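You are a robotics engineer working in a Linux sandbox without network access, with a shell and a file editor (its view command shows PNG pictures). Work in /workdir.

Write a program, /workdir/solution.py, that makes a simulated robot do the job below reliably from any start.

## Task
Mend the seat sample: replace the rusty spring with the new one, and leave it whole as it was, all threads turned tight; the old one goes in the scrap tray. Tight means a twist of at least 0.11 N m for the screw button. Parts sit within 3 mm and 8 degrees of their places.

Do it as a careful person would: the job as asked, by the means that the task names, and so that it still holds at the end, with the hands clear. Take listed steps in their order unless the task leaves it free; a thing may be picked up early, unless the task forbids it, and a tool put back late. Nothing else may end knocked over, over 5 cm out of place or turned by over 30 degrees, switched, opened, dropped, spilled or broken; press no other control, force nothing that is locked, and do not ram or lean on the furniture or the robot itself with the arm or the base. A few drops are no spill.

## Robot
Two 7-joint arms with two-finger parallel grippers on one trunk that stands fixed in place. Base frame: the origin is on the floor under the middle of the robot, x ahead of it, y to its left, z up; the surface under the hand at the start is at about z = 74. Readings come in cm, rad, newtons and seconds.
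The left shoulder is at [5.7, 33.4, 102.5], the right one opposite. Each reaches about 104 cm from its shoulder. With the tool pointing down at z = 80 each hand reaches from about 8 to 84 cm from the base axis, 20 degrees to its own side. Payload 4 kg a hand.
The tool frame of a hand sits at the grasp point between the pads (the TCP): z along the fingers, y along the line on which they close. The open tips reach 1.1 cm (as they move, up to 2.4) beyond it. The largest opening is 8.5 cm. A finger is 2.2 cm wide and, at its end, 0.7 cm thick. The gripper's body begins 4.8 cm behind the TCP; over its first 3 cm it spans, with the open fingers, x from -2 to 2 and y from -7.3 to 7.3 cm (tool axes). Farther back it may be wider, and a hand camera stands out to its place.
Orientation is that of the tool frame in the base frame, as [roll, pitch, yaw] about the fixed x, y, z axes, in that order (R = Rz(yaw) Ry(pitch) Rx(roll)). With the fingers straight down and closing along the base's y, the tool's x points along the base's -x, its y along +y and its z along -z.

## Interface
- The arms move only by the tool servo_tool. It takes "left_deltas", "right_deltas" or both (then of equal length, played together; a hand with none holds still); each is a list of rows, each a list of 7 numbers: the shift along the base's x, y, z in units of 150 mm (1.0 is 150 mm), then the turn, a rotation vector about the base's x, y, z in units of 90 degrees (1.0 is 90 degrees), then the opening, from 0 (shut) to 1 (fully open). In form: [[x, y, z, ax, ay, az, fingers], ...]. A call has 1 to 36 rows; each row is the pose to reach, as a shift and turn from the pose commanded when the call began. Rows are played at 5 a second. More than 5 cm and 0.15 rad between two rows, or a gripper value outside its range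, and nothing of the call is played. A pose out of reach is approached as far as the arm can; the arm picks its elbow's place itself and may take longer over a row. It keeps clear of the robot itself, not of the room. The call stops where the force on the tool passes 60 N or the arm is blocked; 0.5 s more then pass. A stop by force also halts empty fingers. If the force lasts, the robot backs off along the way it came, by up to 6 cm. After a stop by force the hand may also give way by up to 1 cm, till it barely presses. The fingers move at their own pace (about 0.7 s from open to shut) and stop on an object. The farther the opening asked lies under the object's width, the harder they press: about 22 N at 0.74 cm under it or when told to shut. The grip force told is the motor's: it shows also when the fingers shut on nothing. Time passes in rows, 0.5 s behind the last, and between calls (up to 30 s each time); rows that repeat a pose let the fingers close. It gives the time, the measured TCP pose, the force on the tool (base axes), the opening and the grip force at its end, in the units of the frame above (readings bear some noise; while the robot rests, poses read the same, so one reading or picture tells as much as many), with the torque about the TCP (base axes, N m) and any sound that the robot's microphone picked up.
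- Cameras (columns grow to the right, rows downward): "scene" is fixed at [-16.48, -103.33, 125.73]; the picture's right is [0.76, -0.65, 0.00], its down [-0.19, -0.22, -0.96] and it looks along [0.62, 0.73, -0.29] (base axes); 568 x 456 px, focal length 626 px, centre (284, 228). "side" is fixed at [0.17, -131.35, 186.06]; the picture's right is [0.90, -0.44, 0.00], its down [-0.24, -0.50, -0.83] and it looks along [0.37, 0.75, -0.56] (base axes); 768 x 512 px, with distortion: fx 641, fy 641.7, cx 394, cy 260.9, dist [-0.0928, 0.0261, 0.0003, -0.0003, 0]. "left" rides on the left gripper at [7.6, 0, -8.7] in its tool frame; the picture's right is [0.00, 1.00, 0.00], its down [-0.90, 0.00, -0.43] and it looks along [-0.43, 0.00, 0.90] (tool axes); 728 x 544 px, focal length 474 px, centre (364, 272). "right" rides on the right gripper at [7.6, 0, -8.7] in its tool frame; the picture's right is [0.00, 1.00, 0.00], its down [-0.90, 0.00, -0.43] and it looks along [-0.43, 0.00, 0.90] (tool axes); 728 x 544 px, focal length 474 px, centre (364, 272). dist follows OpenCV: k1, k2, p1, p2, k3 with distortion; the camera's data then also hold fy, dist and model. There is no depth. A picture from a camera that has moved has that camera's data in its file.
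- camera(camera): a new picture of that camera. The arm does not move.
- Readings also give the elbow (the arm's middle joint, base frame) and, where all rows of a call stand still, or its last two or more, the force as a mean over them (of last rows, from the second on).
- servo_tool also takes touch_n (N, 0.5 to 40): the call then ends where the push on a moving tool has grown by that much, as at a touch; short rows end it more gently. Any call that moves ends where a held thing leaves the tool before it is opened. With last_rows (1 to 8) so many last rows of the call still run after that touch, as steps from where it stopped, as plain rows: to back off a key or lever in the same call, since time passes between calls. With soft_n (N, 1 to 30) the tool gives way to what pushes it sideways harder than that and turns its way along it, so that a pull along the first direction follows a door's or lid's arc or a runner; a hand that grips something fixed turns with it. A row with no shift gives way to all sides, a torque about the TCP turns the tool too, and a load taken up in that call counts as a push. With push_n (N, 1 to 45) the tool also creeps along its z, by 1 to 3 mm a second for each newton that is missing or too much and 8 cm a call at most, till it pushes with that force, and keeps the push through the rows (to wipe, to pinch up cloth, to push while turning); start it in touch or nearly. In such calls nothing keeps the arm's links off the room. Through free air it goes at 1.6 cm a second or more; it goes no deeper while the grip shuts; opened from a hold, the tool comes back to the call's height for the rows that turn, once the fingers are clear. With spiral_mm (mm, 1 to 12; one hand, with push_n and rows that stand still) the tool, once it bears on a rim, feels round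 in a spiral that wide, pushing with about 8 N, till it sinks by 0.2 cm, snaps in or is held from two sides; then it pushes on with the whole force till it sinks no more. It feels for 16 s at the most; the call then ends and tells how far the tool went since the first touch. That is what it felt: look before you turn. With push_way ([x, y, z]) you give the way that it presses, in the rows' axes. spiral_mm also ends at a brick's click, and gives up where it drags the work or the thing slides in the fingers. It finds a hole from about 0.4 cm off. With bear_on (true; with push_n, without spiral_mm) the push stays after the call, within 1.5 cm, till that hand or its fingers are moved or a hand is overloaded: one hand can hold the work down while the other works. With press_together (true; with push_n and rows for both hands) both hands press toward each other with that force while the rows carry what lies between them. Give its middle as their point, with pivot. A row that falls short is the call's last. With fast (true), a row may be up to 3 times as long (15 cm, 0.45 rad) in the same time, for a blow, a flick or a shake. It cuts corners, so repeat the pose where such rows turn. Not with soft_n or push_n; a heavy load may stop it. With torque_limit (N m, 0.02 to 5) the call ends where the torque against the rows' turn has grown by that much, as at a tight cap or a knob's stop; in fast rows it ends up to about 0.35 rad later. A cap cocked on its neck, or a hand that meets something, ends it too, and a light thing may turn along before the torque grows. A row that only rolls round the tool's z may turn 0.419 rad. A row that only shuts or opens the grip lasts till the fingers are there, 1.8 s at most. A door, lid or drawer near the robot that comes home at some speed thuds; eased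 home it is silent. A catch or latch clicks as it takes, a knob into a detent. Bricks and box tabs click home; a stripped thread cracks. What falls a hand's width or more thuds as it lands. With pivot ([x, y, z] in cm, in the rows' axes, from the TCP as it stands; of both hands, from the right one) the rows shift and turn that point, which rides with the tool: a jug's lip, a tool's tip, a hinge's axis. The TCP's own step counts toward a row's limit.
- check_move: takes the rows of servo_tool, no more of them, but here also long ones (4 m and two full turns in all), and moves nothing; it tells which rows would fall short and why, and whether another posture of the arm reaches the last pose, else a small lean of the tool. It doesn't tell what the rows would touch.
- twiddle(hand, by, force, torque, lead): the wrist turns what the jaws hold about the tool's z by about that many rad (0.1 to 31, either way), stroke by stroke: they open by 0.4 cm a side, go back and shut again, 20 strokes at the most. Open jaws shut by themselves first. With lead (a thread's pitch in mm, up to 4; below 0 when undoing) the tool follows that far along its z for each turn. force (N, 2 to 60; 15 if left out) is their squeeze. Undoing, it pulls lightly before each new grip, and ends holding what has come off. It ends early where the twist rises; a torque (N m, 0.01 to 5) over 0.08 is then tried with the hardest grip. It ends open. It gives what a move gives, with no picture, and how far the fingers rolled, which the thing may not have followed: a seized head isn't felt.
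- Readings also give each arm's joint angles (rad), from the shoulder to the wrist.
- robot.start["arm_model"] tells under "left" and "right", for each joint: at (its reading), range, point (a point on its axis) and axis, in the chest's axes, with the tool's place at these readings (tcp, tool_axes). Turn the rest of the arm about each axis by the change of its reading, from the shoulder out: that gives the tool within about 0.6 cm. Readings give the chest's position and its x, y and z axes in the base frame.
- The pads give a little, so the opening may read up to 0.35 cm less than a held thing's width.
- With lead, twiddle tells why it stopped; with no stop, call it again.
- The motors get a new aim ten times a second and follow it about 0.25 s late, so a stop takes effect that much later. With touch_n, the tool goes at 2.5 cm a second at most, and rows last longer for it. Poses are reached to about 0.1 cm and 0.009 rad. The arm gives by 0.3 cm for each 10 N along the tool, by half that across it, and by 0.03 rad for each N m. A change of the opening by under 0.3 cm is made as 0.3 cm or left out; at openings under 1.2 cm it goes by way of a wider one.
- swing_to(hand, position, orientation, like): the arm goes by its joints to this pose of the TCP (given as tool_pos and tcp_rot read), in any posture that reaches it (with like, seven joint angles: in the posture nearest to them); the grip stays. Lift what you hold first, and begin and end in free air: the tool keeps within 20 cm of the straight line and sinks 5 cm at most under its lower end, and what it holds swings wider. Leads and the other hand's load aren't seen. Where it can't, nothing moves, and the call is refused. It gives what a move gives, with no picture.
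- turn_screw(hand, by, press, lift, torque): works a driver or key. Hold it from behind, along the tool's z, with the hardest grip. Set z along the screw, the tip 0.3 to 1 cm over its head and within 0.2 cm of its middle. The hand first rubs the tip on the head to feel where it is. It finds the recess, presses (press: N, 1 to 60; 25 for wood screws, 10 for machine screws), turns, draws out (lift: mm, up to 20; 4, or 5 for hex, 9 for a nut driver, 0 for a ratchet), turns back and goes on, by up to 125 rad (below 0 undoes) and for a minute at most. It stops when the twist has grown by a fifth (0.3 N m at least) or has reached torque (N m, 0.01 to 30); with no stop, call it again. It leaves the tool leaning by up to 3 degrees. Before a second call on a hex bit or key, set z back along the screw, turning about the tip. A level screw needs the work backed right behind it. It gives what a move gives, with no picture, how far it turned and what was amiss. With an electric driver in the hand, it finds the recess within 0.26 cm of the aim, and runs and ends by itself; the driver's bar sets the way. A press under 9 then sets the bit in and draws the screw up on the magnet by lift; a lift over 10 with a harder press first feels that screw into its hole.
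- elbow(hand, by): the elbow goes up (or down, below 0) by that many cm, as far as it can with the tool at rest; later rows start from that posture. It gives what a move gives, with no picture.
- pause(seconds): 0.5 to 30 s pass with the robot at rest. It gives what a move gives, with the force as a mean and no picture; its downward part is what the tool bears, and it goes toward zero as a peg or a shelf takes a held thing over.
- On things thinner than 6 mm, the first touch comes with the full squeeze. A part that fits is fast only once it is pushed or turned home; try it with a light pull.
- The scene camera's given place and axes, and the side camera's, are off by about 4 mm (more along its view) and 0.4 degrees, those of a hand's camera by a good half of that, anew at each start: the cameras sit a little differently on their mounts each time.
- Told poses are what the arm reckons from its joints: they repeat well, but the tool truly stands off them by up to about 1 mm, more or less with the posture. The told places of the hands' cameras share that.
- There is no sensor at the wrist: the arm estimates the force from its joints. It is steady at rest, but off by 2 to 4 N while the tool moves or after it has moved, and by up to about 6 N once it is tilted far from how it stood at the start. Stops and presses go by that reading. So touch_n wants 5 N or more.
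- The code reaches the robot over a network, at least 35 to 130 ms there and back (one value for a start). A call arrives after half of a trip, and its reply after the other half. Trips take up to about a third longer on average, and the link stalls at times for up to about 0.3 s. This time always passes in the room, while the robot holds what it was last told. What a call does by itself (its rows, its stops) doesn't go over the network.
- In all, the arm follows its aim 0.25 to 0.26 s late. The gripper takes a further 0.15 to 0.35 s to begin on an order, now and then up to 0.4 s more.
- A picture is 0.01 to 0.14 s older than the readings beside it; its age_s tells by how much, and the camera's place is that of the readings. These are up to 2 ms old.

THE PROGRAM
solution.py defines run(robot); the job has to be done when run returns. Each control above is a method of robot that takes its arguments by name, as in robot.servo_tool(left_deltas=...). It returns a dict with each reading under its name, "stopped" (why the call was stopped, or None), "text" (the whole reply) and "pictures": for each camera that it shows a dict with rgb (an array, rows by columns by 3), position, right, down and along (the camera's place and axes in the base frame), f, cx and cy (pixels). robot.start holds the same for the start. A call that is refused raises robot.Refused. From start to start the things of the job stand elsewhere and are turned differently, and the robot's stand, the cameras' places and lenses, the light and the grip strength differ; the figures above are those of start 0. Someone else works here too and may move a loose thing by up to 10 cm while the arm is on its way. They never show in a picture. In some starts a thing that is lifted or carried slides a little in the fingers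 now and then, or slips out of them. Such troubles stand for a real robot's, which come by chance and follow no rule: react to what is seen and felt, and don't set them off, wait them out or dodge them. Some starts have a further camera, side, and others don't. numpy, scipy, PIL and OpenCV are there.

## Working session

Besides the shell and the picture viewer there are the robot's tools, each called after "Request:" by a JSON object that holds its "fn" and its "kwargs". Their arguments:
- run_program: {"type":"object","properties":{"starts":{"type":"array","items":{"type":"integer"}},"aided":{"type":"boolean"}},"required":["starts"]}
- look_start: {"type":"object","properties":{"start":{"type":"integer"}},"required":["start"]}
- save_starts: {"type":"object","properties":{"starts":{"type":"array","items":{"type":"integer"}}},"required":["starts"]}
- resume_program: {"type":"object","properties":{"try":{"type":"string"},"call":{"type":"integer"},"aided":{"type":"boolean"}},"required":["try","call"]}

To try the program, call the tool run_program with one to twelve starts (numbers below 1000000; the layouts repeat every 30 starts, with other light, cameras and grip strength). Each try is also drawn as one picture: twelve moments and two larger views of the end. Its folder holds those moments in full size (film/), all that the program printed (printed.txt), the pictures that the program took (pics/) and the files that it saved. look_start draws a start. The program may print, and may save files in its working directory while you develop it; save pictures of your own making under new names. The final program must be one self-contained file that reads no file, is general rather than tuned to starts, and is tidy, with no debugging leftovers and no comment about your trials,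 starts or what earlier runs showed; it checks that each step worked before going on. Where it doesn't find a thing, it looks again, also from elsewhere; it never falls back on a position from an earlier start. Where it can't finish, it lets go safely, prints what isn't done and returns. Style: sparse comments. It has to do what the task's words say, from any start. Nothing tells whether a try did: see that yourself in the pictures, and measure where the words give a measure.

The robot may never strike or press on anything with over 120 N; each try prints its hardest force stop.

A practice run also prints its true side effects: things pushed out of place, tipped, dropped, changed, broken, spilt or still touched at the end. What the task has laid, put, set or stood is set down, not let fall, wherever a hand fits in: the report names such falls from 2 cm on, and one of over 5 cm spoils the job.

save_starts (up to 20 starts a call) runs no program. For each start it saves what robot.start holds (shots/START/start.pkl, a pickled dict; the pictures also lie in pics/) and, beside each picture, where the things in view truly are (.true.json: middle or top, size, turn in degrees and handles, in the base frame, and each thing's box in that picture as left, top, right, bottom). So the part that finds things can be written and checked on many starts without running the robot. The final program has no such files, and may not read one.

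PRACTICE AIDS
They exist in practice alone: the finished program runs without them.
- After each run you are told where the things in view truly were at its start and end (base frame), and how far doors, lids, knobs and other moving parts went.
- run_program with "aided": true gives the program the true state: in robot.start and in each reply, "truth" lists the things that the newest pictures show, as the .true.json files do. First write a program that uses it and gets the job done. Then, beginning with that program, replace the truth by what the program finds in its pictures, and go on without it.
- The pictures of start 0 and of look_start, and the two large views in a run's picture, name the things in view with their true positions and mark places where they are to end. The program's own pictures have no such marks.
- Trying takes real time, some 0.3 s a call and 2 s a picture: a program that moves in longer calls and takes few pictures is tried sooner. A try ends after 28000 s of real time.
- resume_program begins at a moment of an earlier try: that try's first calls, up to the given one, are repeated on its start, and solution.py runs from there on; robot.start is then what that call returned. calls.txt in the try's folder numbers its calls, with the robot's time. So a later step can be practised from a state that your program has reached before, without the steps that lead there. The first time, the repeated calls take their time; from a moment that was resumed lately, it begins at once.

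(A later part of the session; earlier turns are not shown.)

Request:
{"fn": "run_program", "kwargs": {"starts": [163,193,169,170,171,172,173,174,175,176,177,178], "aided": false}}

```text
start 163: the program ran to its end; ended at 1538 s after 964 calls; force stops 0; side effects: none; picture: runs/043_start163/film.png
truly, at the start (base frame, cm): frame block middle [55.5, 21.3, 77.9], turned -90.0 degrees; frame block middle [55.5, -4.3, 77.9], turned -90.0 degrees; seat slat middle [55.5, 8.5, 80.1], turned -90.0 degrees; spring middle [55.5, 16.6, 83.2], turned -90.0 degrees; spring middle [37.6, 14.2, 77.0], turned -128.0 degrees; spring middle [55.5, 5.8, 83.2], turned -90.0 degrees; spring middle [55.5, 0.4, 83.2], turned -90.0 degrees; edge foam block middle [55.5, 21.3, 83.2], turned -90.0 degrees; edge foam block middle [55.5, -4.3, 83.2], turned -90.0 degrees; felt pad middle [55.5, 8.5, 86.8], turned -90.0 degrees; firm foam pad middle [55.5, 8.5, 88.3], turned -90.0 degrees; soft foam pad middle [55.5, 8.5, 90.0], turned -90.0 degrees; cover pad middle [55.5, 8.5, 91.7], turned -90.0 degrees; screw button middle [55.5, 21.3, 93.4], turned -90.0 degrees; screw button middle [55.5, -4.3, 93.4], turned -90.0 degrees; rusty spring middle [55.5, 11.2, 83.2], turned -90.0 degrees
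truly, at the end (base frame, cm): frame block middle [55.5, 21.3, 77.9], turned -90.0 degrees; frame block middle [55.5, -4.3, 77.9], turned -90.0 degrees; seat slat middle [55.5, 8.5, 80.1], turned -90.0 degrees; spring middle [55.5, 16.6, 83.1], turned -90.0 degrees; spring middle [55.4, 11.2, 83.1], turned -128.0 degrees; spring middle [55.5, 5.8, 83.1], turned -90.0 degrees; spring middle [55.5, 0.4, 83.1], turned -90.0 degrees; edge foam block middle [55.5, 21.3, 83.1], turned -90.0 degrees; edge foam block middle [55.4, -4.3, 83.1], turned -90.0 degrees; felt pad middle [55.5, 8.4, 86.7], turned -90.0 degrees; firm foam pad middle [55.4, 8.6, 88.2], turned -90.0 degrees; soft foam pad middle [55.4, 8.5, 89.9], turned -90.0 degrees; cover pad middle [55.4, 8.5, 91.6], turned -90.0 degrees; screw button middle [55.5, 21.3, 93.4], turned -32.0 degrees; screw button middle [55.5, -4.3, 93.4], turned -32.0 degrees; rusty spring middle [43.8, -18.6, 77.4], turned -90.0 degrees

start 193: the program ran to its end; ended at 1488 s after 926 calls; force stops 0; side effects: none; picture: runs/043_start193/film.png
truly, at the start (base frame, cm): frame block middle [55.5, 21.3, 77.9], turned -90.0 degrees; frame block middle [55.5, -4.3, 77.9], turned -90.0 degrees; seat slat middle [55.5, 8.5, 80.1], turned -90.0 degrees; spring middle [55.5, 16.6, 83.2], turned -90.0 degrees; spring middle [37.6, 14.2, 77.0], turned -128.0 degrees; spring middle [55.5, 5.8, 83.2], turned -90.0 degrees; spring middle [55.5, 0.4, 83.2], turned -90.0 degrees; edge foam block middle [55.5, 21.3, 83.2], turned -90.0 degrees; edge foam block middle [55.5, -4.3, 83.2], turned -90.0 degrees; felt pad middle [55.5, 8.5, 86.8], turned -90.0 degrees; firm foam pad middle [55.5, 8.5, 88.3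], turned -90.0 degrees; soft foam pad middle [55.5, 8.5, 90.0], turned -90.0 degrees; cover pad middle [55.5, 8.5, 91.7], turned -90.0 degrees; screw button middle [55.5, 21.3, 93.4], turned -90.0 degrees; screw button middle [55.5, -4.3, 93.4], turned -90.0 degrees; rusty spring middle [55.5, 11.2, 83.2], turned -90.0 degrees
truly, at the end (base frame, cm): frame block middle [55.5, 21.3, 77.9], turned -90.0 degrees; frame block middle [55.5, -4.3, 77.9], turned -90.0 degrees; seat slat middle [55.5, 8.5, 80.1], turned -90.0 degrees; spring middle [55.5, 16.6, 83.1], turned -90.0 degrees; spring middle [55.5, 11.3, 83.1], turned -127.0 degrees; spring middle [55.5, 5.8, 83.1], turned -90.0 degrees; spring middle [55.5, 0.4, 83.1], turned -90.0 degrees; edge foam block middle [55.5, 21.3, 83.1], turned -90.0 degrees; edge foam block middle [55.5, -4.3, 83.1], turned -90.0 degrees; felt pad middle [55.5, 8.4, 86.7], turned -90.0 degrees; firm foam pad middle [55.5, 8.5, 88.2], turned -90.0 degrees; soft foam pad middle [55.5, 8.6, 89.9], turned -90.0 degrees; cover pad middle [55.5, 8.5, 91.6], turned -90.0 degrees; screw button middle [55.5, 21.3, 93.4], turned 24.0 degrees; screw button middle [55.5, -4.3, 93.4], turned -17.0 degrees; rusty spring middle [43.8, -18.5, 77.4], turned -90.0 degrees

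start 169: the program ran to its end; ended at 1552 s after 942 calls; force stops 0; side effects: none; picture: runs/043_start169/film.png
truly, at the start (base frame, cm): frame block middle [60.5, 21.3, 77.9], turned -90.0 degrees; frame block middle [60.5, -4.3, 77.9], turned -90.0 degrees; seat slat middle [60.5, 8.5, 80.1], turned -90.0 degrees; spring middle [60.5, 16.6, 83.2], turned -90.0 degrees; spring middle [43.6, 19.3, 77.0], turned 129.0 degrees; spring middle [60.5, 5.8, 83.2], turned -90.0 degrees; spring middle [60.5, 0.4, 83.2], turned -90.0 degrees; edge foam block middle [60.5, 21.3, 83.2], turned -90.0 degrees; edge foam block middle [60.5, -4.3, 83.2], turned -90.0 degrees; felt pad middle [60.5, 8.5, 86.8], turned -90.0 degrees; firm foam pad middle [60.5, 8.5, 88.3], turned -90.0 degrees; soft foam pad middle [60.5, 8.5, 90.0], turned -90.0 degrees; cover pad middle [60.5, 8.5, 91.7], turned -90.0 degrees; screw button middle [60.5, 21.3, 93.4], turned -90.0 degrees; screw button middle [60.5, -4.3, 93.4], turned -90.0 degrees; rusty spring middle [60.5, 11.2, 83.2], turned -90.0 degrees
truly, at the end (base frame, cm): frame block middle [60.5, 21.3, 77.9], turned -90.0 degrees; frame block middle [60.5, -4.3, 77.9], turned -90.0 degrees; seat slat middle [60.5, 8.5, 80.1], turned -90.0 degrees; spring middle [60.5, 16.6, 83.1], turned -90.0 degrees; spring middle [60.5, 11.2, 83.1], turned 129.0 degrees; spring middle [60.5, 5.8, 83.1], turned -90.0 degrees; spring middle [60.5, 0.4, 83.1], turned -90.0 degrees; edge foam block middle [60.6, 21.3, 83.1], turned -90.0 degrees; edge foam block middle [60.5, -4.3, 83.1], turned -90.0 degrees; felt pad middle [60.5, 8.5, 86.7], turned -90.0 degrees; firm foam pad middle [60.5, 8.5, 88.2],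 turned -90.0 degrees; soft foam pad middle [60.5, 8.5, 89.9], turned -90.0 degrees; cover pad middle [60.5, 8.5, 91.6], turned -90.0 degrees; screw button middle [60.5, 21.3, 93.4], turned -16.0 degrees; screw button middle [60.5, -4.3, 93.4], turned 0.0 degrees; rusty spring middle [48.9, -18.5, 77.4], turned -90.0 degrees

start 170: the program ran to its end; ended at 1533 s after 975 calls; force stops 0; side effects: none; picture: runs/043_start170/film.png
truly, at the start (base frame, cm): frame block middle [60.5, 21.3, 77.9], turned -90.0 degrees; frame block middle [60.5, -4.3, 77.9], turned -90.0 degrees; seat slat middle [60.5, 8.5, 80.1], turned -90.0 degrees; spring middle [60.5, 16.6, 83.2], turned -90.0 degrees; spring middle [47.7, 19.4, 77.0], turned -122.0 degrees; spring middle [60.5, 5.8, 83.2], turned -90.0 degrees; spring middle [60.5, 0.4, 83.2], turned -90.0 degrees; edge foam block middle [60.5, 21.3, 83.2], turned -90.0 degrees; edge foam block middle [60.5, -4.3, 83.2], turned -90.0 degrees; felt pad middle [60.5, 8.5, 86.8], turned -90.0 degrees; firm foam pad middle [60.5, 8.5, 88.3], turned -90.0 degrees; soft foam pad middle [60.5, 8.5, 90.0], turned -90.0 degrees; cover pad middle [60.5, 8.5, 91.7], turned -90.0 degrees; screw button middle [60.5, 21.3, 93.4], turned -90.0 degrees; screw button middle [60.5, -4.3, 93.4], turned -90.0 degrees; rusty spring middle [60.5, 11.2, 83.2], turned -90.0 degrees
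truly, at the end (base frame, cm): frame block middle [60.5, 21.3, 77.9], turned -90.0 degrees; frame block middle [60.5, -4.3, 77.9], turned -90.0 degrees; seat slat middle [60.5, 8.5, 80.1], turned -90.0 degrees; spring middle [60.5, 16.6, 83.1], turned -90.0 degrees; spring middle [60.5, 11.1, 83.1], turned -122.0 degrees; spring middle [60.5, 5.8, 83.1], turned -90.0 degrees; spring middle [60.5, 0.4, 83.1], turned -90.0 degrees; edge foam block middle [60.5, 21.3, 83.1], turned -90.0 degrees; edge foam block middle [60.5, -4.3, 83.1], turned -90.0 degrees; felt pad middle [60.5, 8.4, 86.7], turned -90.0 degrees; firm foam pad middle [60.5, 8.4, 88.2], turned -90.0 degrees; soft foam pad middle [60.5, 8.5, 89.9], turned -90.0 degrees; cover pad middle [60.5, 8.5, 91.6], turned -90.0 degrees; screw button middle [60.5, 21.3, 93.4], turned 30.0 degrees; screw button middle [60.5, -4.3, 93.4], turned -12.0 degrees; rusty spring middle [48.8, -18.4, 77.4], turned -90.0 degrees

start 171: the program ran to its end; ended at 1512 s after 971 calls; force stops 0; side effects: none; picture: runs/043_start171/film.png
truly, at the start (base frame, cm): frame block middle [55.5, 21.3, 77.9], turned -90.0 degrees; frame block middle [55.5, -4.3, 77.9], turned -90.0 degrees; seat slat middle [55.5, 8.5, 80.1], turned -90.0 degrees; spring middle [55.5, 16.6, 83.2], turned -90.0 degrees; spring middle [45.2, 27.6, 77.0], turned 2.0 degrees; spring middle [55.5, 5.8, 83.2], turned -90.0 degrees; spring middle [55.5, 0.4, 83.2], turned -90.0 degrees; edge foam block middle [55.5, 21.3, 83.2], turned -90.0 degrees; edge foam block middle [55.5, -4.3, 83.2], turned -90.0 degrees; felt pad middle [55.5, 8.5, 86.8], turned -90.0 degrees; firm foam pad middle [55.5, 8.5, 88.3],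 turned -90.0 degrees; soft foam pad middle [55.5, 8.5, 90.0], turned -90.0 degrees; cover pad middle [55.5, 8.5, 91.7], turned -90.0 degrees; screw button middle [55.5, 21.3, 93.4], turned -90.0 degrees; screw button middle [55.5, -4.3, 93.4], turned -90.0 degrees; rusty spring middle [55.5, 11.2, 83.2], turned -90.0 degrees
truly, at the end (base frame, cm): frame block middle [55.5, 21.3, 77.9], turned -90.0 degrees; frame block middle [55.5, -4.3, 77.9], turned -90.0 degrees; seat slat middle [55.5, 8.5, 80.1], turned -90.0 degrees; spring middle [55.5, 16.6, 83.1], turned -90.0 degrees; spring middle [55.5, 11.2, 83.1], turned 72.0 degrees; spring middle [55.5, 5.8, 83.1], turned -90.0 degrees; spring middle [55.5, 0.4, 83.1], turned -90.0 degrees; edge foam block middle [55.5, 21.3, 83.1], turned -90.0 degrees; edge foam block middle [55.5, -4.3, 83.1], turned -90.0 degrees; felt pad middle [55.5, 8.5, 86.7], turned -90.0 degrees; firm foam pad middle [55.4, 8.5, 88.2], turned -90.0 degrees; soft foam pad middle [55.5, 8.5, 89.9], turned -90.0 degrees; cover pad middle [55.5, 8.6, 91.6], turned -90.0 degrees; screw button middle [55.5, 21.3, 93.4], turned 44.0 degrees; screw button middle [55.5, -4.3, 93.4], turned -14.0 degrees; rusty spring middle [43.7, -18.5, 77.4], turned -84.0 degrees

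start 172: the program ran to its end; ended at 1531 s after 926 calls; force stops 0; side effects: none; picture: runs/043_start172/film.png
truly, at the start (base frame, cm): frame block middle [60.5, 26.3, 77.9], turned -90.0 degrees; frame block middle [60.5, 0.7, 77.9], turned -90.0 degrees; seat slat middle [60.5, 13.5, 80.1], turned -90.0 degrees; spring middle [60.5, 21.6, 83.2], turned -90.0 degrees; spring middle [47.4, 21.3, 77.0], turned 26.0 degrees; spring middle [60.5, 10.8, 83.2], turned -90.0 degrees; spring middle [60.5, 5.4, 83.2], turned -90.0 degrees; edge foam block middle [60.5, 26.3, 83.2], turned -90.0 degrees; edge foam block middle [60.5, 0.7, 83.2], turned -90.0 degrees; felt pad middle [60.5, 13.5, 86.8], turned -90.0 degrees; firm foam pad middle [60.5, 13.5, 88.3], turned -90.0 degrees; soft foam pad middle [60.5, 13.5, 90.0], turned -90.0 degrees; cover pad middle [60.5, 13.5, 91.7], turned -90.0 degrees; screw button middle [60.5, 26.3, 93.4], turned -90.0 degrees; screw button middle [60.5, 0.7, 93.4], turned -90.0 degrees; rusty spring middle [60.5, 16.2, 83.2], turned -90.0 degrees
truly, at the end (base frame, cm): frame block middle [60.5, 26.3, 77.9], turned -90.0 degrees; frame block middle [60.5, 0.7, 77.9], turned -90.0 degrees; seat slat middle [60.5, 13.5, 80.1], turned -90.0 degrees; spring middle [60.5, 21.6, 83.1], turned -90.0 degrees; spring middle [60.5, 16.1, 83.1], turned 7.0 degrees; spring middle [60.5, 10.8, 83.1], turned -90.0 degrees; spring middle [60.5, 5.4, 83.1], turned -90.0 degrees; edge foam block middle [60.4, 26.3, 83.1], turned -90.0 degrees; edge foam block middle [60.4, 0.7, 83.1], turned -90.0 degrees; felt pad middle [60.4, 13.5, 86.7], turned -90.0 degrees; firm foam pad middle [60.5, 13.5, 88.2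], turned -90.0 degrees; soft foam pad middle [60.5, 13.6, 89.9], turned -90.0 degrees; cover pad middle [60.4, 13.5, 91.6], turned -90.0 degrees; screw button middle [60.5, 26.3, 93.4], turned -10.0 degrees; screw button middle [60.5, 0.7, 93.4], turned -11.0 degrees; rusty spring middle [48.7, -13.5, 77.4], turned -95.0 degrees
Trying to screw on the right button: the right button is not between the fingers

start 173: the program ran to its end; ended at 1462 s after 934 calls; force stops 0; side effects: none; picture: runs/043_start173/film.png
truly, at the start (base frame, cm): frame block middle [60.5, 21.3, 77.9], turned -90.0 degrees; frame block middle [60.5, -4.3, 77.9], turned -90.0 degrees; seat slat middle [60.5, 8.5, 80.1], turned -90.0 degrees; spring middle [60.5, 16.6, 83.2], turned -90.0 degrees; spring middle [57.8, 35.0, 77.0], turned 144.0 degrees; spring middle [60.5, 5.8, 83.2], turned -90.0 degrees; spring middle [60.5, 0.4, 83.2], turned -90.0 degrees; edge foam block middle [60.5, 21.3, 83.2], turned -90.0 degrees; edge foam block middle [60.5, -4.3, 83.2], turned -90.0 degrees; felt pad middle [60.5, 8.5, 86.8], turned -90.0 degrees; firm foam pad middle [60.5, 8.5, 88.3], turned -90.0 degrees; soft foam pad middle [60.5, 8.5, 90.0], turned -90.0 degrees; cover pad middle [60.5, 8.5, 91.7], turned -90.0 degrees; screw button middle [60.5, 21.3, 93.4], turned -90.0 degrees; screw button middle [60.5, -4.3, 93.4], turned -90.0 degrees; rusty spring middle [60.5, 11.2, 83.2], turned -90.0 degrees
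truly, at the end (base frame, cm): frame block middle [60.5, 21.3, 77.9], turned -90.0 degrees; frame block middle [60.5, -4.3, 77.9], turned -90.0 degrees; seat slat middle [60.5, 8.5, 80.1], turned -90.0 degrees; spring middle [60.5, 16.6, 83.1], turned -90.0 degrees; spring middle [60.5, 11.2, 83.1], turned 75.0 degrees; spring middle [60.5, 5.8, 83.1], turned -90.0 degrees; spring middle [60.5, 0.4, 83.1], turned -90.0 degrees; edge foam block middle [60.5, 21.3, 83.1], turned -90.0 degrees; edge foam block middle [60.5, -4.3, 83.1], turned -90.0 degrees; felt pad middle [60.5, 8.5, 86.7], turned -90.0 degrees; firm foam pad middle [60.5, 8.5, 88.2], turned -90.0 degrees; soft foam pad middle [60.5, 8.6, 89.9], turned -90.0 degrees; cover pad middle [60.5, 8.6, 91.6], turned -90.0 degrees; screw button middle [60.5, 21.3, 93.4], turned -21.0 degrees; screw button middle [60.5, -4.3, 93.4], turned -46.0 degrees; rusty spring middle [48.2, -18.3, 77.4], turned -90.0 degrees

start 174: the program ran to its end; ended at 1514 s after 957 calls; force stops 0; side effects: none; picture: runs/043_start174/film.png
truly, at the start (base frame, cm): frame block middle [60.5, 21.3, 77.9], turned -90.0 degrees; frame block middle [60.5, -4.3, 77.9], turned -90.0 degrees; seat slat middle [60.5, 8.5, 80.1], turned -90.0 degrees; spring middle [60.5, 16.6, 83.2], turned -90.0 degrees; spring middle [46.8, 14.1, 77.0], turned 64.0 degrees; spring middle [60.5, 5.8, 83.2], turned -90.0 degrees; spring middle [60.5, 0.4, 83.2], turned -90.0 degrees; edge foam block middle [60.5, 21.3, 83.2], turned -90.0 degrees; edge foam block middle [60.5, -4.3, 83.2], turned -90.0 degrees; felt pad middle [60.5, 8.5, 86.8], turned -90.0 degrees; firm foam pad middle [60.5, 8.5, 88.3],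 turned -90.0 degrees; soft foam pad middle [60.5, 8.5, 90.0], turned -90.0 degrees; cover pad middle [60.5, 8.5, 91.7], turned -90.0 degrees; screw button middle [60.5, 21.3, 93.4], turned -90.0 degrees; screw button middle [60.5, -4.3, 93.4], turned -90.0 degrees; rusty spring middle [60.5, 11.2, 83.2], turned -90.0 degrees
truly, at the end (base frame, cm): frame block middle [60.4, 21.3, 77.9], turned -90.0 degrees; frame block middle [60.4, -4.3, 77.9], turned -90.0 degrees; seat slat middle [60.4, 8.5, 80.1], turned -90.0 degrees; spring middle [60.4, 16.6, 83.1], turned -90.0 degrees; spring middle [60.5, 11.2, 83.1], turned 64.0 degrees; spring middle [60.4, 5.8, 83.1], turned -90.0 degrees; spring middle [60.4, 0.4, 83.1], turned -90.0 degrees; edge foam block middle [60.4, 21.3, 83.1], turned -90.0 degrees; edge foam block middle [60.4, -4.3, 83.1], turned -90.0 degrees; felt pad middle [60.5, 8.4, 86.7], turned -90.0 degrees; firm foam pad middle [60.4, 8.5, 88.2], turned -90.0 degrees; soft foam pad middle [60.4, 8.6, 89.9], turned -90.0 degrees; cover pad middle [60.4, 8.5, 91.6], turned -90.0 degrees; screw button middle [60.4, 21.3, 93.4], turned -65.0 degrees; screw button middle [60.5, -4.3, 93.4], turned -61.0 degrees; rusty spring middle [48.7, -18.3, 77.4], turned -90.0 degrees

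start 175: the program ran to its end; ended at 1492 s after 967 calls; force stops 0; side effects: none; picture: runs/043_start175/film.png
truly, at the start (base frame, cm): frame block middle [60.5, 21.3, 77.9], turned -90.0 degrees; frame block middle [60.5, -4.3, 77.9], turned -90.0 degrees; seat slat middle [60.5, 8.5, 80.1], turned -90.0 degrees; spring middle [60.5, 16.6, 83.2], turned -90.0 degrees; spring middle [45.8, 26.0, 77.0], turned 142.0 degrees; spring middle [60.5, 5.8, 83.2], turned -90.0 degrees; spring middle [60.5, 0.4, 83.2], turned -90.0 degrees; edge foam block middle [60.5, 21.3, 83.2], turned -90.0 degrees; edge foam block middle [60.5, -4.3, 83.2], turned -90.0 degrees; felt pad middle [60.5, 8.5, 86.8], turned -90.0 degrees; firm foam pad middle [60.5, 8.5, 88.3], turned -90.0 degrees; soft foam pad middle [60.5, 8.5, 90.0], turned -90.0 degrees; cover pad middle [60.5, 8.5, 91.7], turned -90.0 degrees; screw button middle [60.5, 21.3, 93.4], turned -90.0 degrees; screw button middle [60.5, -4.3, 93.4], turned -90.0 degrees; rusty spring middle [60.5, 11.2, 83.2], turned -90.0 degrees
truly, at the end (base frame, cm): frame block middle [60.5, 21.3, 77.9], turned -90.0 degrees; frame block middle [60.5, -4.3, 77.9], turned -90.0 degrees; seat slat middle [60.5, 8.5, 80.1], turned -90.0 degrees; spring middle [60.5, 16.6, 83.1], turned -90.0 degrees; spring middle [60.5, 11.2, 83.1], turned 142.0 degrees; spring middle [60.5, 5.8, 83.1], turned -90.0 degrees; spring middle [60.5, 0.4, 83.1], turned -90.0 degrees; edge foam block middle [60.5, 21.3, 83.1], turned -90.0 degrees; edge foam block middle [60.5, -4.4, 83.1], turned -90.0 degrees; felt pad middle [60.5, 8.5, 86.7], turned -90.0 degrees; firm foam pad middle [60.5, 8.4, 88.2],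 turned -90.0 degrees; soft foam pad middle [60.5, 8.6, 89.9], turned -90.0 degrees; cover pad middle [60.4, 8.6, 91.6], turned -90.0 degrees; screw button middle [60.5, 21.3, 93.4], turned 32.0 degrees; screw button middle [60.5, -4.3, 93.4], turned 64.0 degrees; rusty spring middle [48.4, -18.5, 77.4], turned -90.0 degrees
Trying to screw on the right button: the right button is not between the fingers

start 176: the program ran to its end; ended at 1978 s after 1266 calls; force stops 0; side effects: none; picture: runs/043_start176/film.png
truly, at the start (base frame, cm): frame block middle [60.5, 21.3, 77.9], turned -90.0 degrees; frame block middle [60.5, -4.3, 77.9], turned -90.0 degrees; seat slat middle [60.5, 8.5, 80.1], turned -90.0 degrees; spring middle [60.5, 16.6, 83.2], turned -90.0 degrees; spring middle [45.5, 11.9, 77.0], turned 99.0 degrees; spring middle [60.5, 5.8, 83.2], turned -90.0 degrees; spring middle [60.5, 0.4, 83.2], turned -90.0 degrees; edge foam block middle [60.5, 21.3, 83.2], turned -90.0 degrees; edge foam block middle [60.5, -4.3, 83.2], turned -90.0 degrees; felt pad middle [60.5, 8.5, 86.8], turned -90.0 degrees; firm foam pad middle [60.5, 8.5, 88.3], turned -90.0 degrees; soft foam pad middle [60.5, 8.5, 90.0], turned -90.0 degrees; cover pad middle [60.5, 8.5, 91.7], turned -90.0 degrees; screw button middle [60.5, 21.3, 93.4], turned -90.0 degrees; screw button middle [60.5, -4.3, 93.4], turned -90.0 degrees; rusty spring middle [60.5, 11.2, 83.2], turned -90.0 degrees
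truly, at the end (base frame, cm): frame block middle [60.5, 21.3, 77.9], turned -90.0 degrees; frame block middle [60.5, -4.3, 77.9], turned -90.0 degrees; seat slat middle [60.5, 8.5, 80.1], turned -90.0 degrees; spring middle [60.5, 16.6, 83.1], turned -90.0 degrees; spring middle [60.5, 11.2, 83.1], turned 68.0 degrees; spring middle [60.5, 5.8, 83.1], turned -90.0 degrees; spring middle [60.5, 0.4, 83.1], turned -90.0 degrees; edge foam block middle [60.5, 21.3, 83.1], turned -90.0 degrees; edge foam block middle [60.5, -4.3, 83.1], turned -90.0 degrees; felt pad middle [60.4, 8.6, 86.7], turned -90.0 degrees; firm foam pad middle [60.4, 8.5, 88.2], turned -90.0 degrees; soft foam pad middle [60.4, 8.5, 89.9], turned -90.0 degrees; cover pad middle [60.4, 8.5, 91.6], turned -90.0 degrees; screw button middle [60.5, 21.3, 93.4], turned 129.0 degrees; screw button middle [60.5, -4.3, 93.4], turned -73.0 degrees; rusty spring middle [48.9, -18.4, 77.4], turned -90.0 degrees
Trying to take off the cover pad: the cover pad is not in the hand
Trying to take off the soft foam pad: the soft foam pad is not in the hand
Trying to fit the new spring: the new spring is not in the hand

start 177: the program ran to its end; ended at 1471 s after 925 calls; force stops 0; side effects: none; picture: runs/043_start177/film.png
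truly, at the start (base frame, cm): frame block middle [55.5, 26.3, 77.9], turned -90.0 degrees; frame block middle [55.5, 0.7, 77.9], turned -90.0 degrees; seat slat middle [55.5, 13.5, 80.1], turned -90.0 degrees; spring middle [55.5, 21.6, 83.2], turned -90.0 degrees; spring middle [54.4, 40.6, 77.0], turned 4.0 degrees; spring middle [55.5, 10.8, 83.2], turned -90.0 degrees; spring middle [55.5, 5.4, 83.2], turned -90.0 degrees; edge foam block middle [55.5, 26.3, 83.2], turned -90.0 degrees; edge foam block middle [55.5, 0.7, 83.2], turned -90.0 degrees; felt pad middle [55.5, 13.5, 86.8], turned -90.0 degrees; firm foam pad middle [55.5, 13.5, 88.3], turned -90.0 degrees; soft foam pad middle [55.5, 13.5, 90.0], turned -90.0 degrees; cover pad middle [55.5, 13.5, 91.7], turned -90.0 degrees; screw button middle [55.5, 26.3, 93.4], turned -90.0 degrees; screw button middle [55.5, 0.7, 93.4], turned -90.0 degrees; rusty spring middle [55.5, 16.2, 83.2], turned -90.0 degrees
truly, at the end (base frame, cm): frame block middle [55.5, 26.3, 77.9], turned -90.0 degrees; frame block middle [55.5, 0.7, 77.9], turned -90.0 degrees; seat slat middle [55.5, 13.5, 80.1], turned -90.0 degrees; spring middle [55.5, 21.6, 83.1], turned -90.0 degrees; spring middle [55.5, 16.2, 83.1], turned 44.0 degrees; spring middle [55.5, 10.8, 83.1], turned -90.0 degrees; spring middle [55.5, 5.4, 83.1], turned -90.0 degrees; edge foam block middle [55.4, 26.3, 83.1], turned -90.0 degrees; edge foam block middle [55.4, 0.7, 83.1], turned -90.0 degrees; felt pad middle [55.5, 13.4, 86.7], turned -90.0 degrees; firm foam pad middle [55.4, 13.5, 88.2], turned -90.0 degrees; soft foam pad middle [55.4, 13.5, 89.9], turned -90.0 degrees; cover pad middle [55.4, 13.5, 91.6], turned -90.0 degrees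; screw button middle [55.5, 26.3, 93.4], turned 6.0 degrees; screw button middle [55.5, 0.7, 93.4], turned 168.0 degrees; rusty spring middle [43.7, -13.5, 77.4], turned -90.0 degrees
Trying to take off the cover pad: the cover pad is not in the hand

start 178: the program ran to its end; ended at 1537 s after 932 calls; force stops 0; side effects: none; picture: runs/043_start178/film.png
truly, at the start (base frame, cm): frame block middle [60.5, 31.3, 77.9], turned -90.0 degrees; frame block middle [60.5, 5.7, 77.9], turned -90.0 degrees; seat slat middle [60.5, 18.5, 80.1], turned -90.0 degrees; spring middle [60.5, 26.6, 83.2], turned -90.0 degrees; spring middle [52.0, 41.1, 77.0], turned -50.0 degrees; spring middle [60.5, 15.8, 83.2], turned -90.0 degrees; spring middle [60.5, 10.4, 83.2], turned -90.0 degrees; edge foam block middle [60.5, 31.3, 83.2], turned -90.0 degrees; edge foam block middle [60.5, 5.7, 83.2], turned -90.0 degrees; felt pad middle [60.5, 18.5, 86.8], turned -90.0 degrees; firm foam pad middle [60.5, 18.5, 88.3], turned -90.0 degrees; soft foam pad middle [60.5, 18.5, 90.0], turned -90.0 degrees; cover pad middle [60.5, 18.5, 91.7], turned -90.0 degrees; screw button middle [60.5, 31.3, 93.4], turned -90.0 degrees; screw button middle [60.5, 5.7, 93.4], turned -90.0 degrees; rusty spring middle [60.5, 21.2, 83.2], turned -90.0 degrees
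truly, at the end (base frame, cm): frame block middle [60.5, 31.3, 77.9], turned -90.0 degrees; frame block middle [60.5, 5.7, 77.9], turned -90.0 degrees; seat slat middle [60.5, 18.5, 80.1], turned -90.0 degrees; spring middle [60.6, 26.6, 83.1], turned -90.0 degrees; spring middle [60.6, 21.1, 83.1], turned -30.0 degrees; spring middle [60.6, 15.8, 83.1], turned -90.0 degrees; spring middle [60.5, 10.4, 83.1], turned -90.0 degrees; edge foam block middle [60.5, 31.3, 83.1], turned -90.0 degrees; edge foam block middle [60.5, 5.6, 83.1], turned -90.0 degrees; felt pad middle [60.5, 18.4, 86.7], turned -90.0 degrees; firm foam pad middle [60.5, 18.5, 88.2], turned -90.0 degrees; soft foam pad middle [60.5, 18.6, 89.9], turned -90.0 degrees; cover pad middle [60.5, 18.5, 91.6], turned -90.0 degrees; screw button middle [60.5, 31.3, 93.4], turned -7.0 degrees; screw button middle [60.5, 5.7, 93.4], turned -111.0 degrees; rusty spring middle [48.7, -8.5, 77.4], turned -85.0 degrees
Trying to put back the cover pad: the cover pad sticks on the rods
```

View /workdir/runs/043_start163/film.png

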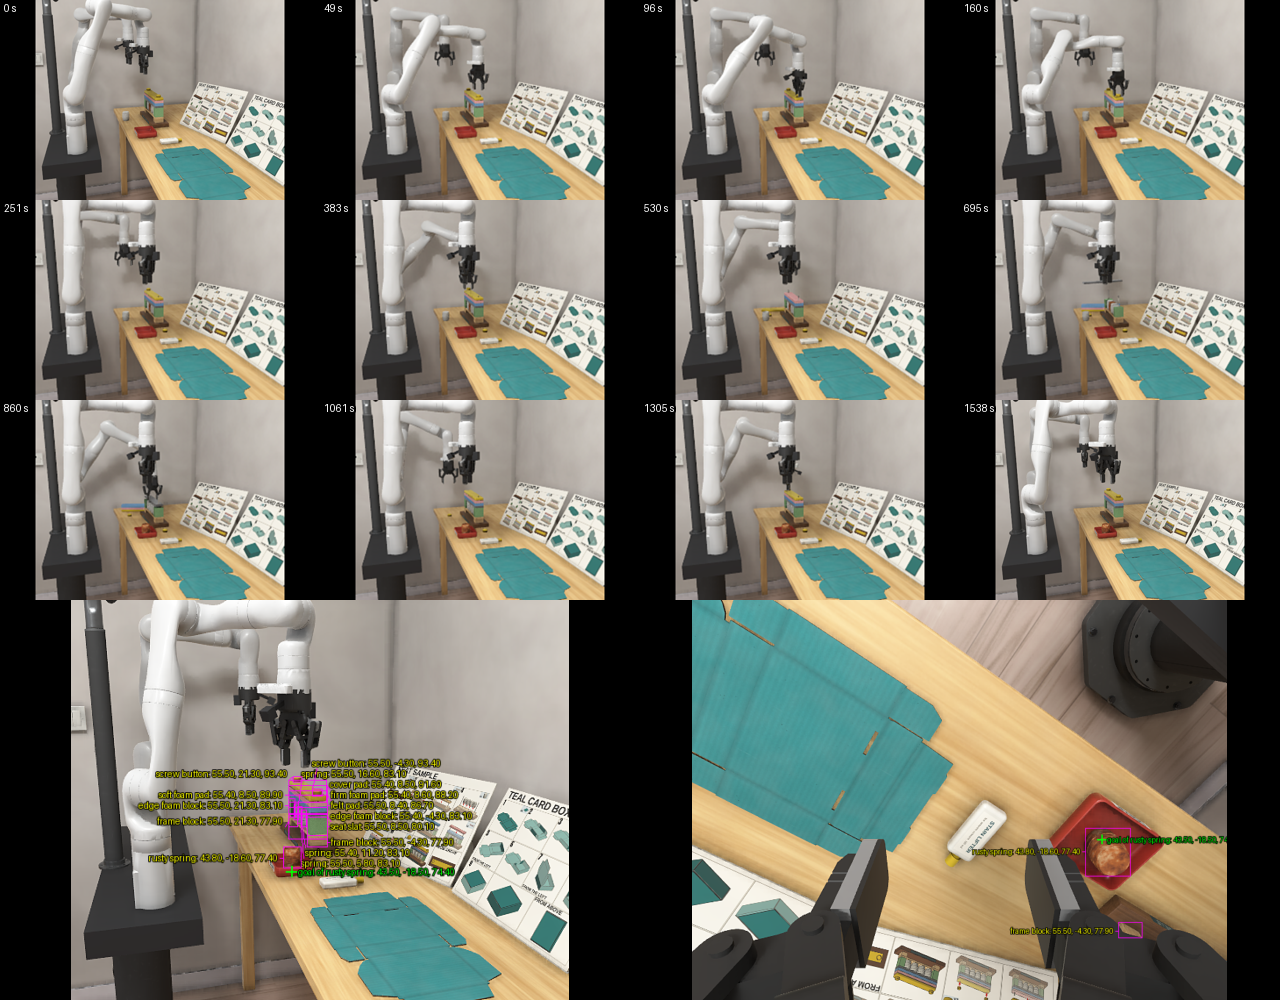

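View /workdir/runs/043_start176/film.png

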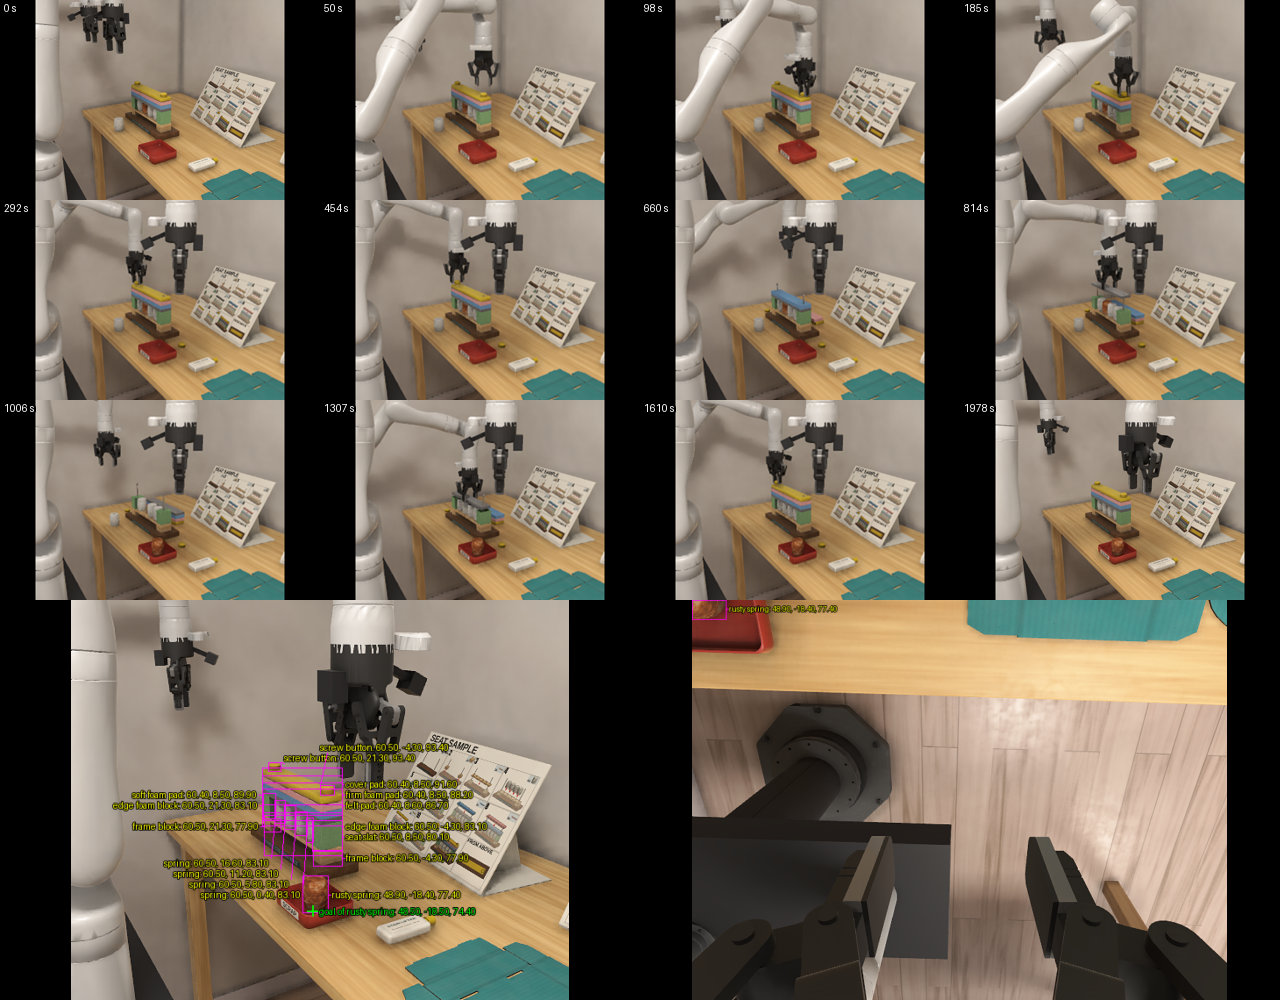

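```bash
cd /workdir && cmp solution.py dev/final_042.py && echo "solution.py is the validated build"; grep -nE "open\(|pickle|truth|imwrite|\.save\(|json|sleep" solution.py; echo "--- comments"; grep -nE "^\s*#" solution.py; echo "--- prints"; grep -n "print(" solution.py; for d in runs/043_*; do echo "$d: twiddles $(grep -c twiddle $d/calls.txt); printed: $(tr '\n' '|' < $d/printed.txt)"; done
```

```text
solution.py is the validated build
--- comments
127:# Colours as ranges of log(red/green), log(blue/green) and brightness, all relative to the table.
305:# Straight edges of the fully open finger on the tool's +y side.
585:# The sample, in a frame on the table under its middle.
1065:# Sizes and row counts of the wiggles to try in turn while a pad slides on the rods.
1068:# Places to look from: arm, shift from the sample along the base's x and y, height over the table, heading.
1145:    # Getting about
1162:    # Looking
1349:    # Planning
1433:    # Handling
1510:    # Recovering
1639:    # Buttons
1739:    # Pads
1831:    # Springs
--- prints
623:def footprint(points, corner=CORNER, shape=CELLS.shape[:2]):
642:        inner = footprint(upright((0, 0, 0), heading)(part.solid), -half * CELL, (2 * half + 1,) * 2)
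714:        self.heights[cv2.dilate(footprint(points), disc(2.0)) > 0] = 0
730:        self.known = np.max([footprint(points) * (points[:, 2].max() - self.top) for _, points in solids], axis=0)
1123:            print("Not done:", "; ".join(title for title, _, _ in steps))
1134:                print(f"Trying to {title}: {trouble}")
1143:                    print(f"Withdrawing: {trouble}")
runs/043_start163: twiddles 2; printed: 
runs/043_start169: twiddles 2; printed: 
runs/043_start170: twiddles 2; printed: 
runs/043_start171: twiddles 2; printed: 
runs/043_start172: twiddles 2; printed: Trying to screw on the right button: the right button is not between the fingers|
runs/043_start173: twiddles 2; printed: 
runs/043_start174: twiddles 2; printed: 
runs/043_start175: twiddles 2; printed: Trying to screw on the right button: the right button is not between the fingers|
runs/043_start176: twiddles 2; printed: Trying to take off the cover pad: the cover pad is not in the hand|Trying to take off the soft foam pad: the soft foam pad is not in the hand|Trying to fit the new spring: the new spring is not in the hand|
runs/043_start177: twiddles 2; printed: Trying to take off the cover pad: the cover pad is not in the hand|
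runs/043_start178: twiddles 2; printed: Trying to put back the cover pad: the cover pad sticks on the rods|
runs/043_start193: twiddles 2; printed: 
```

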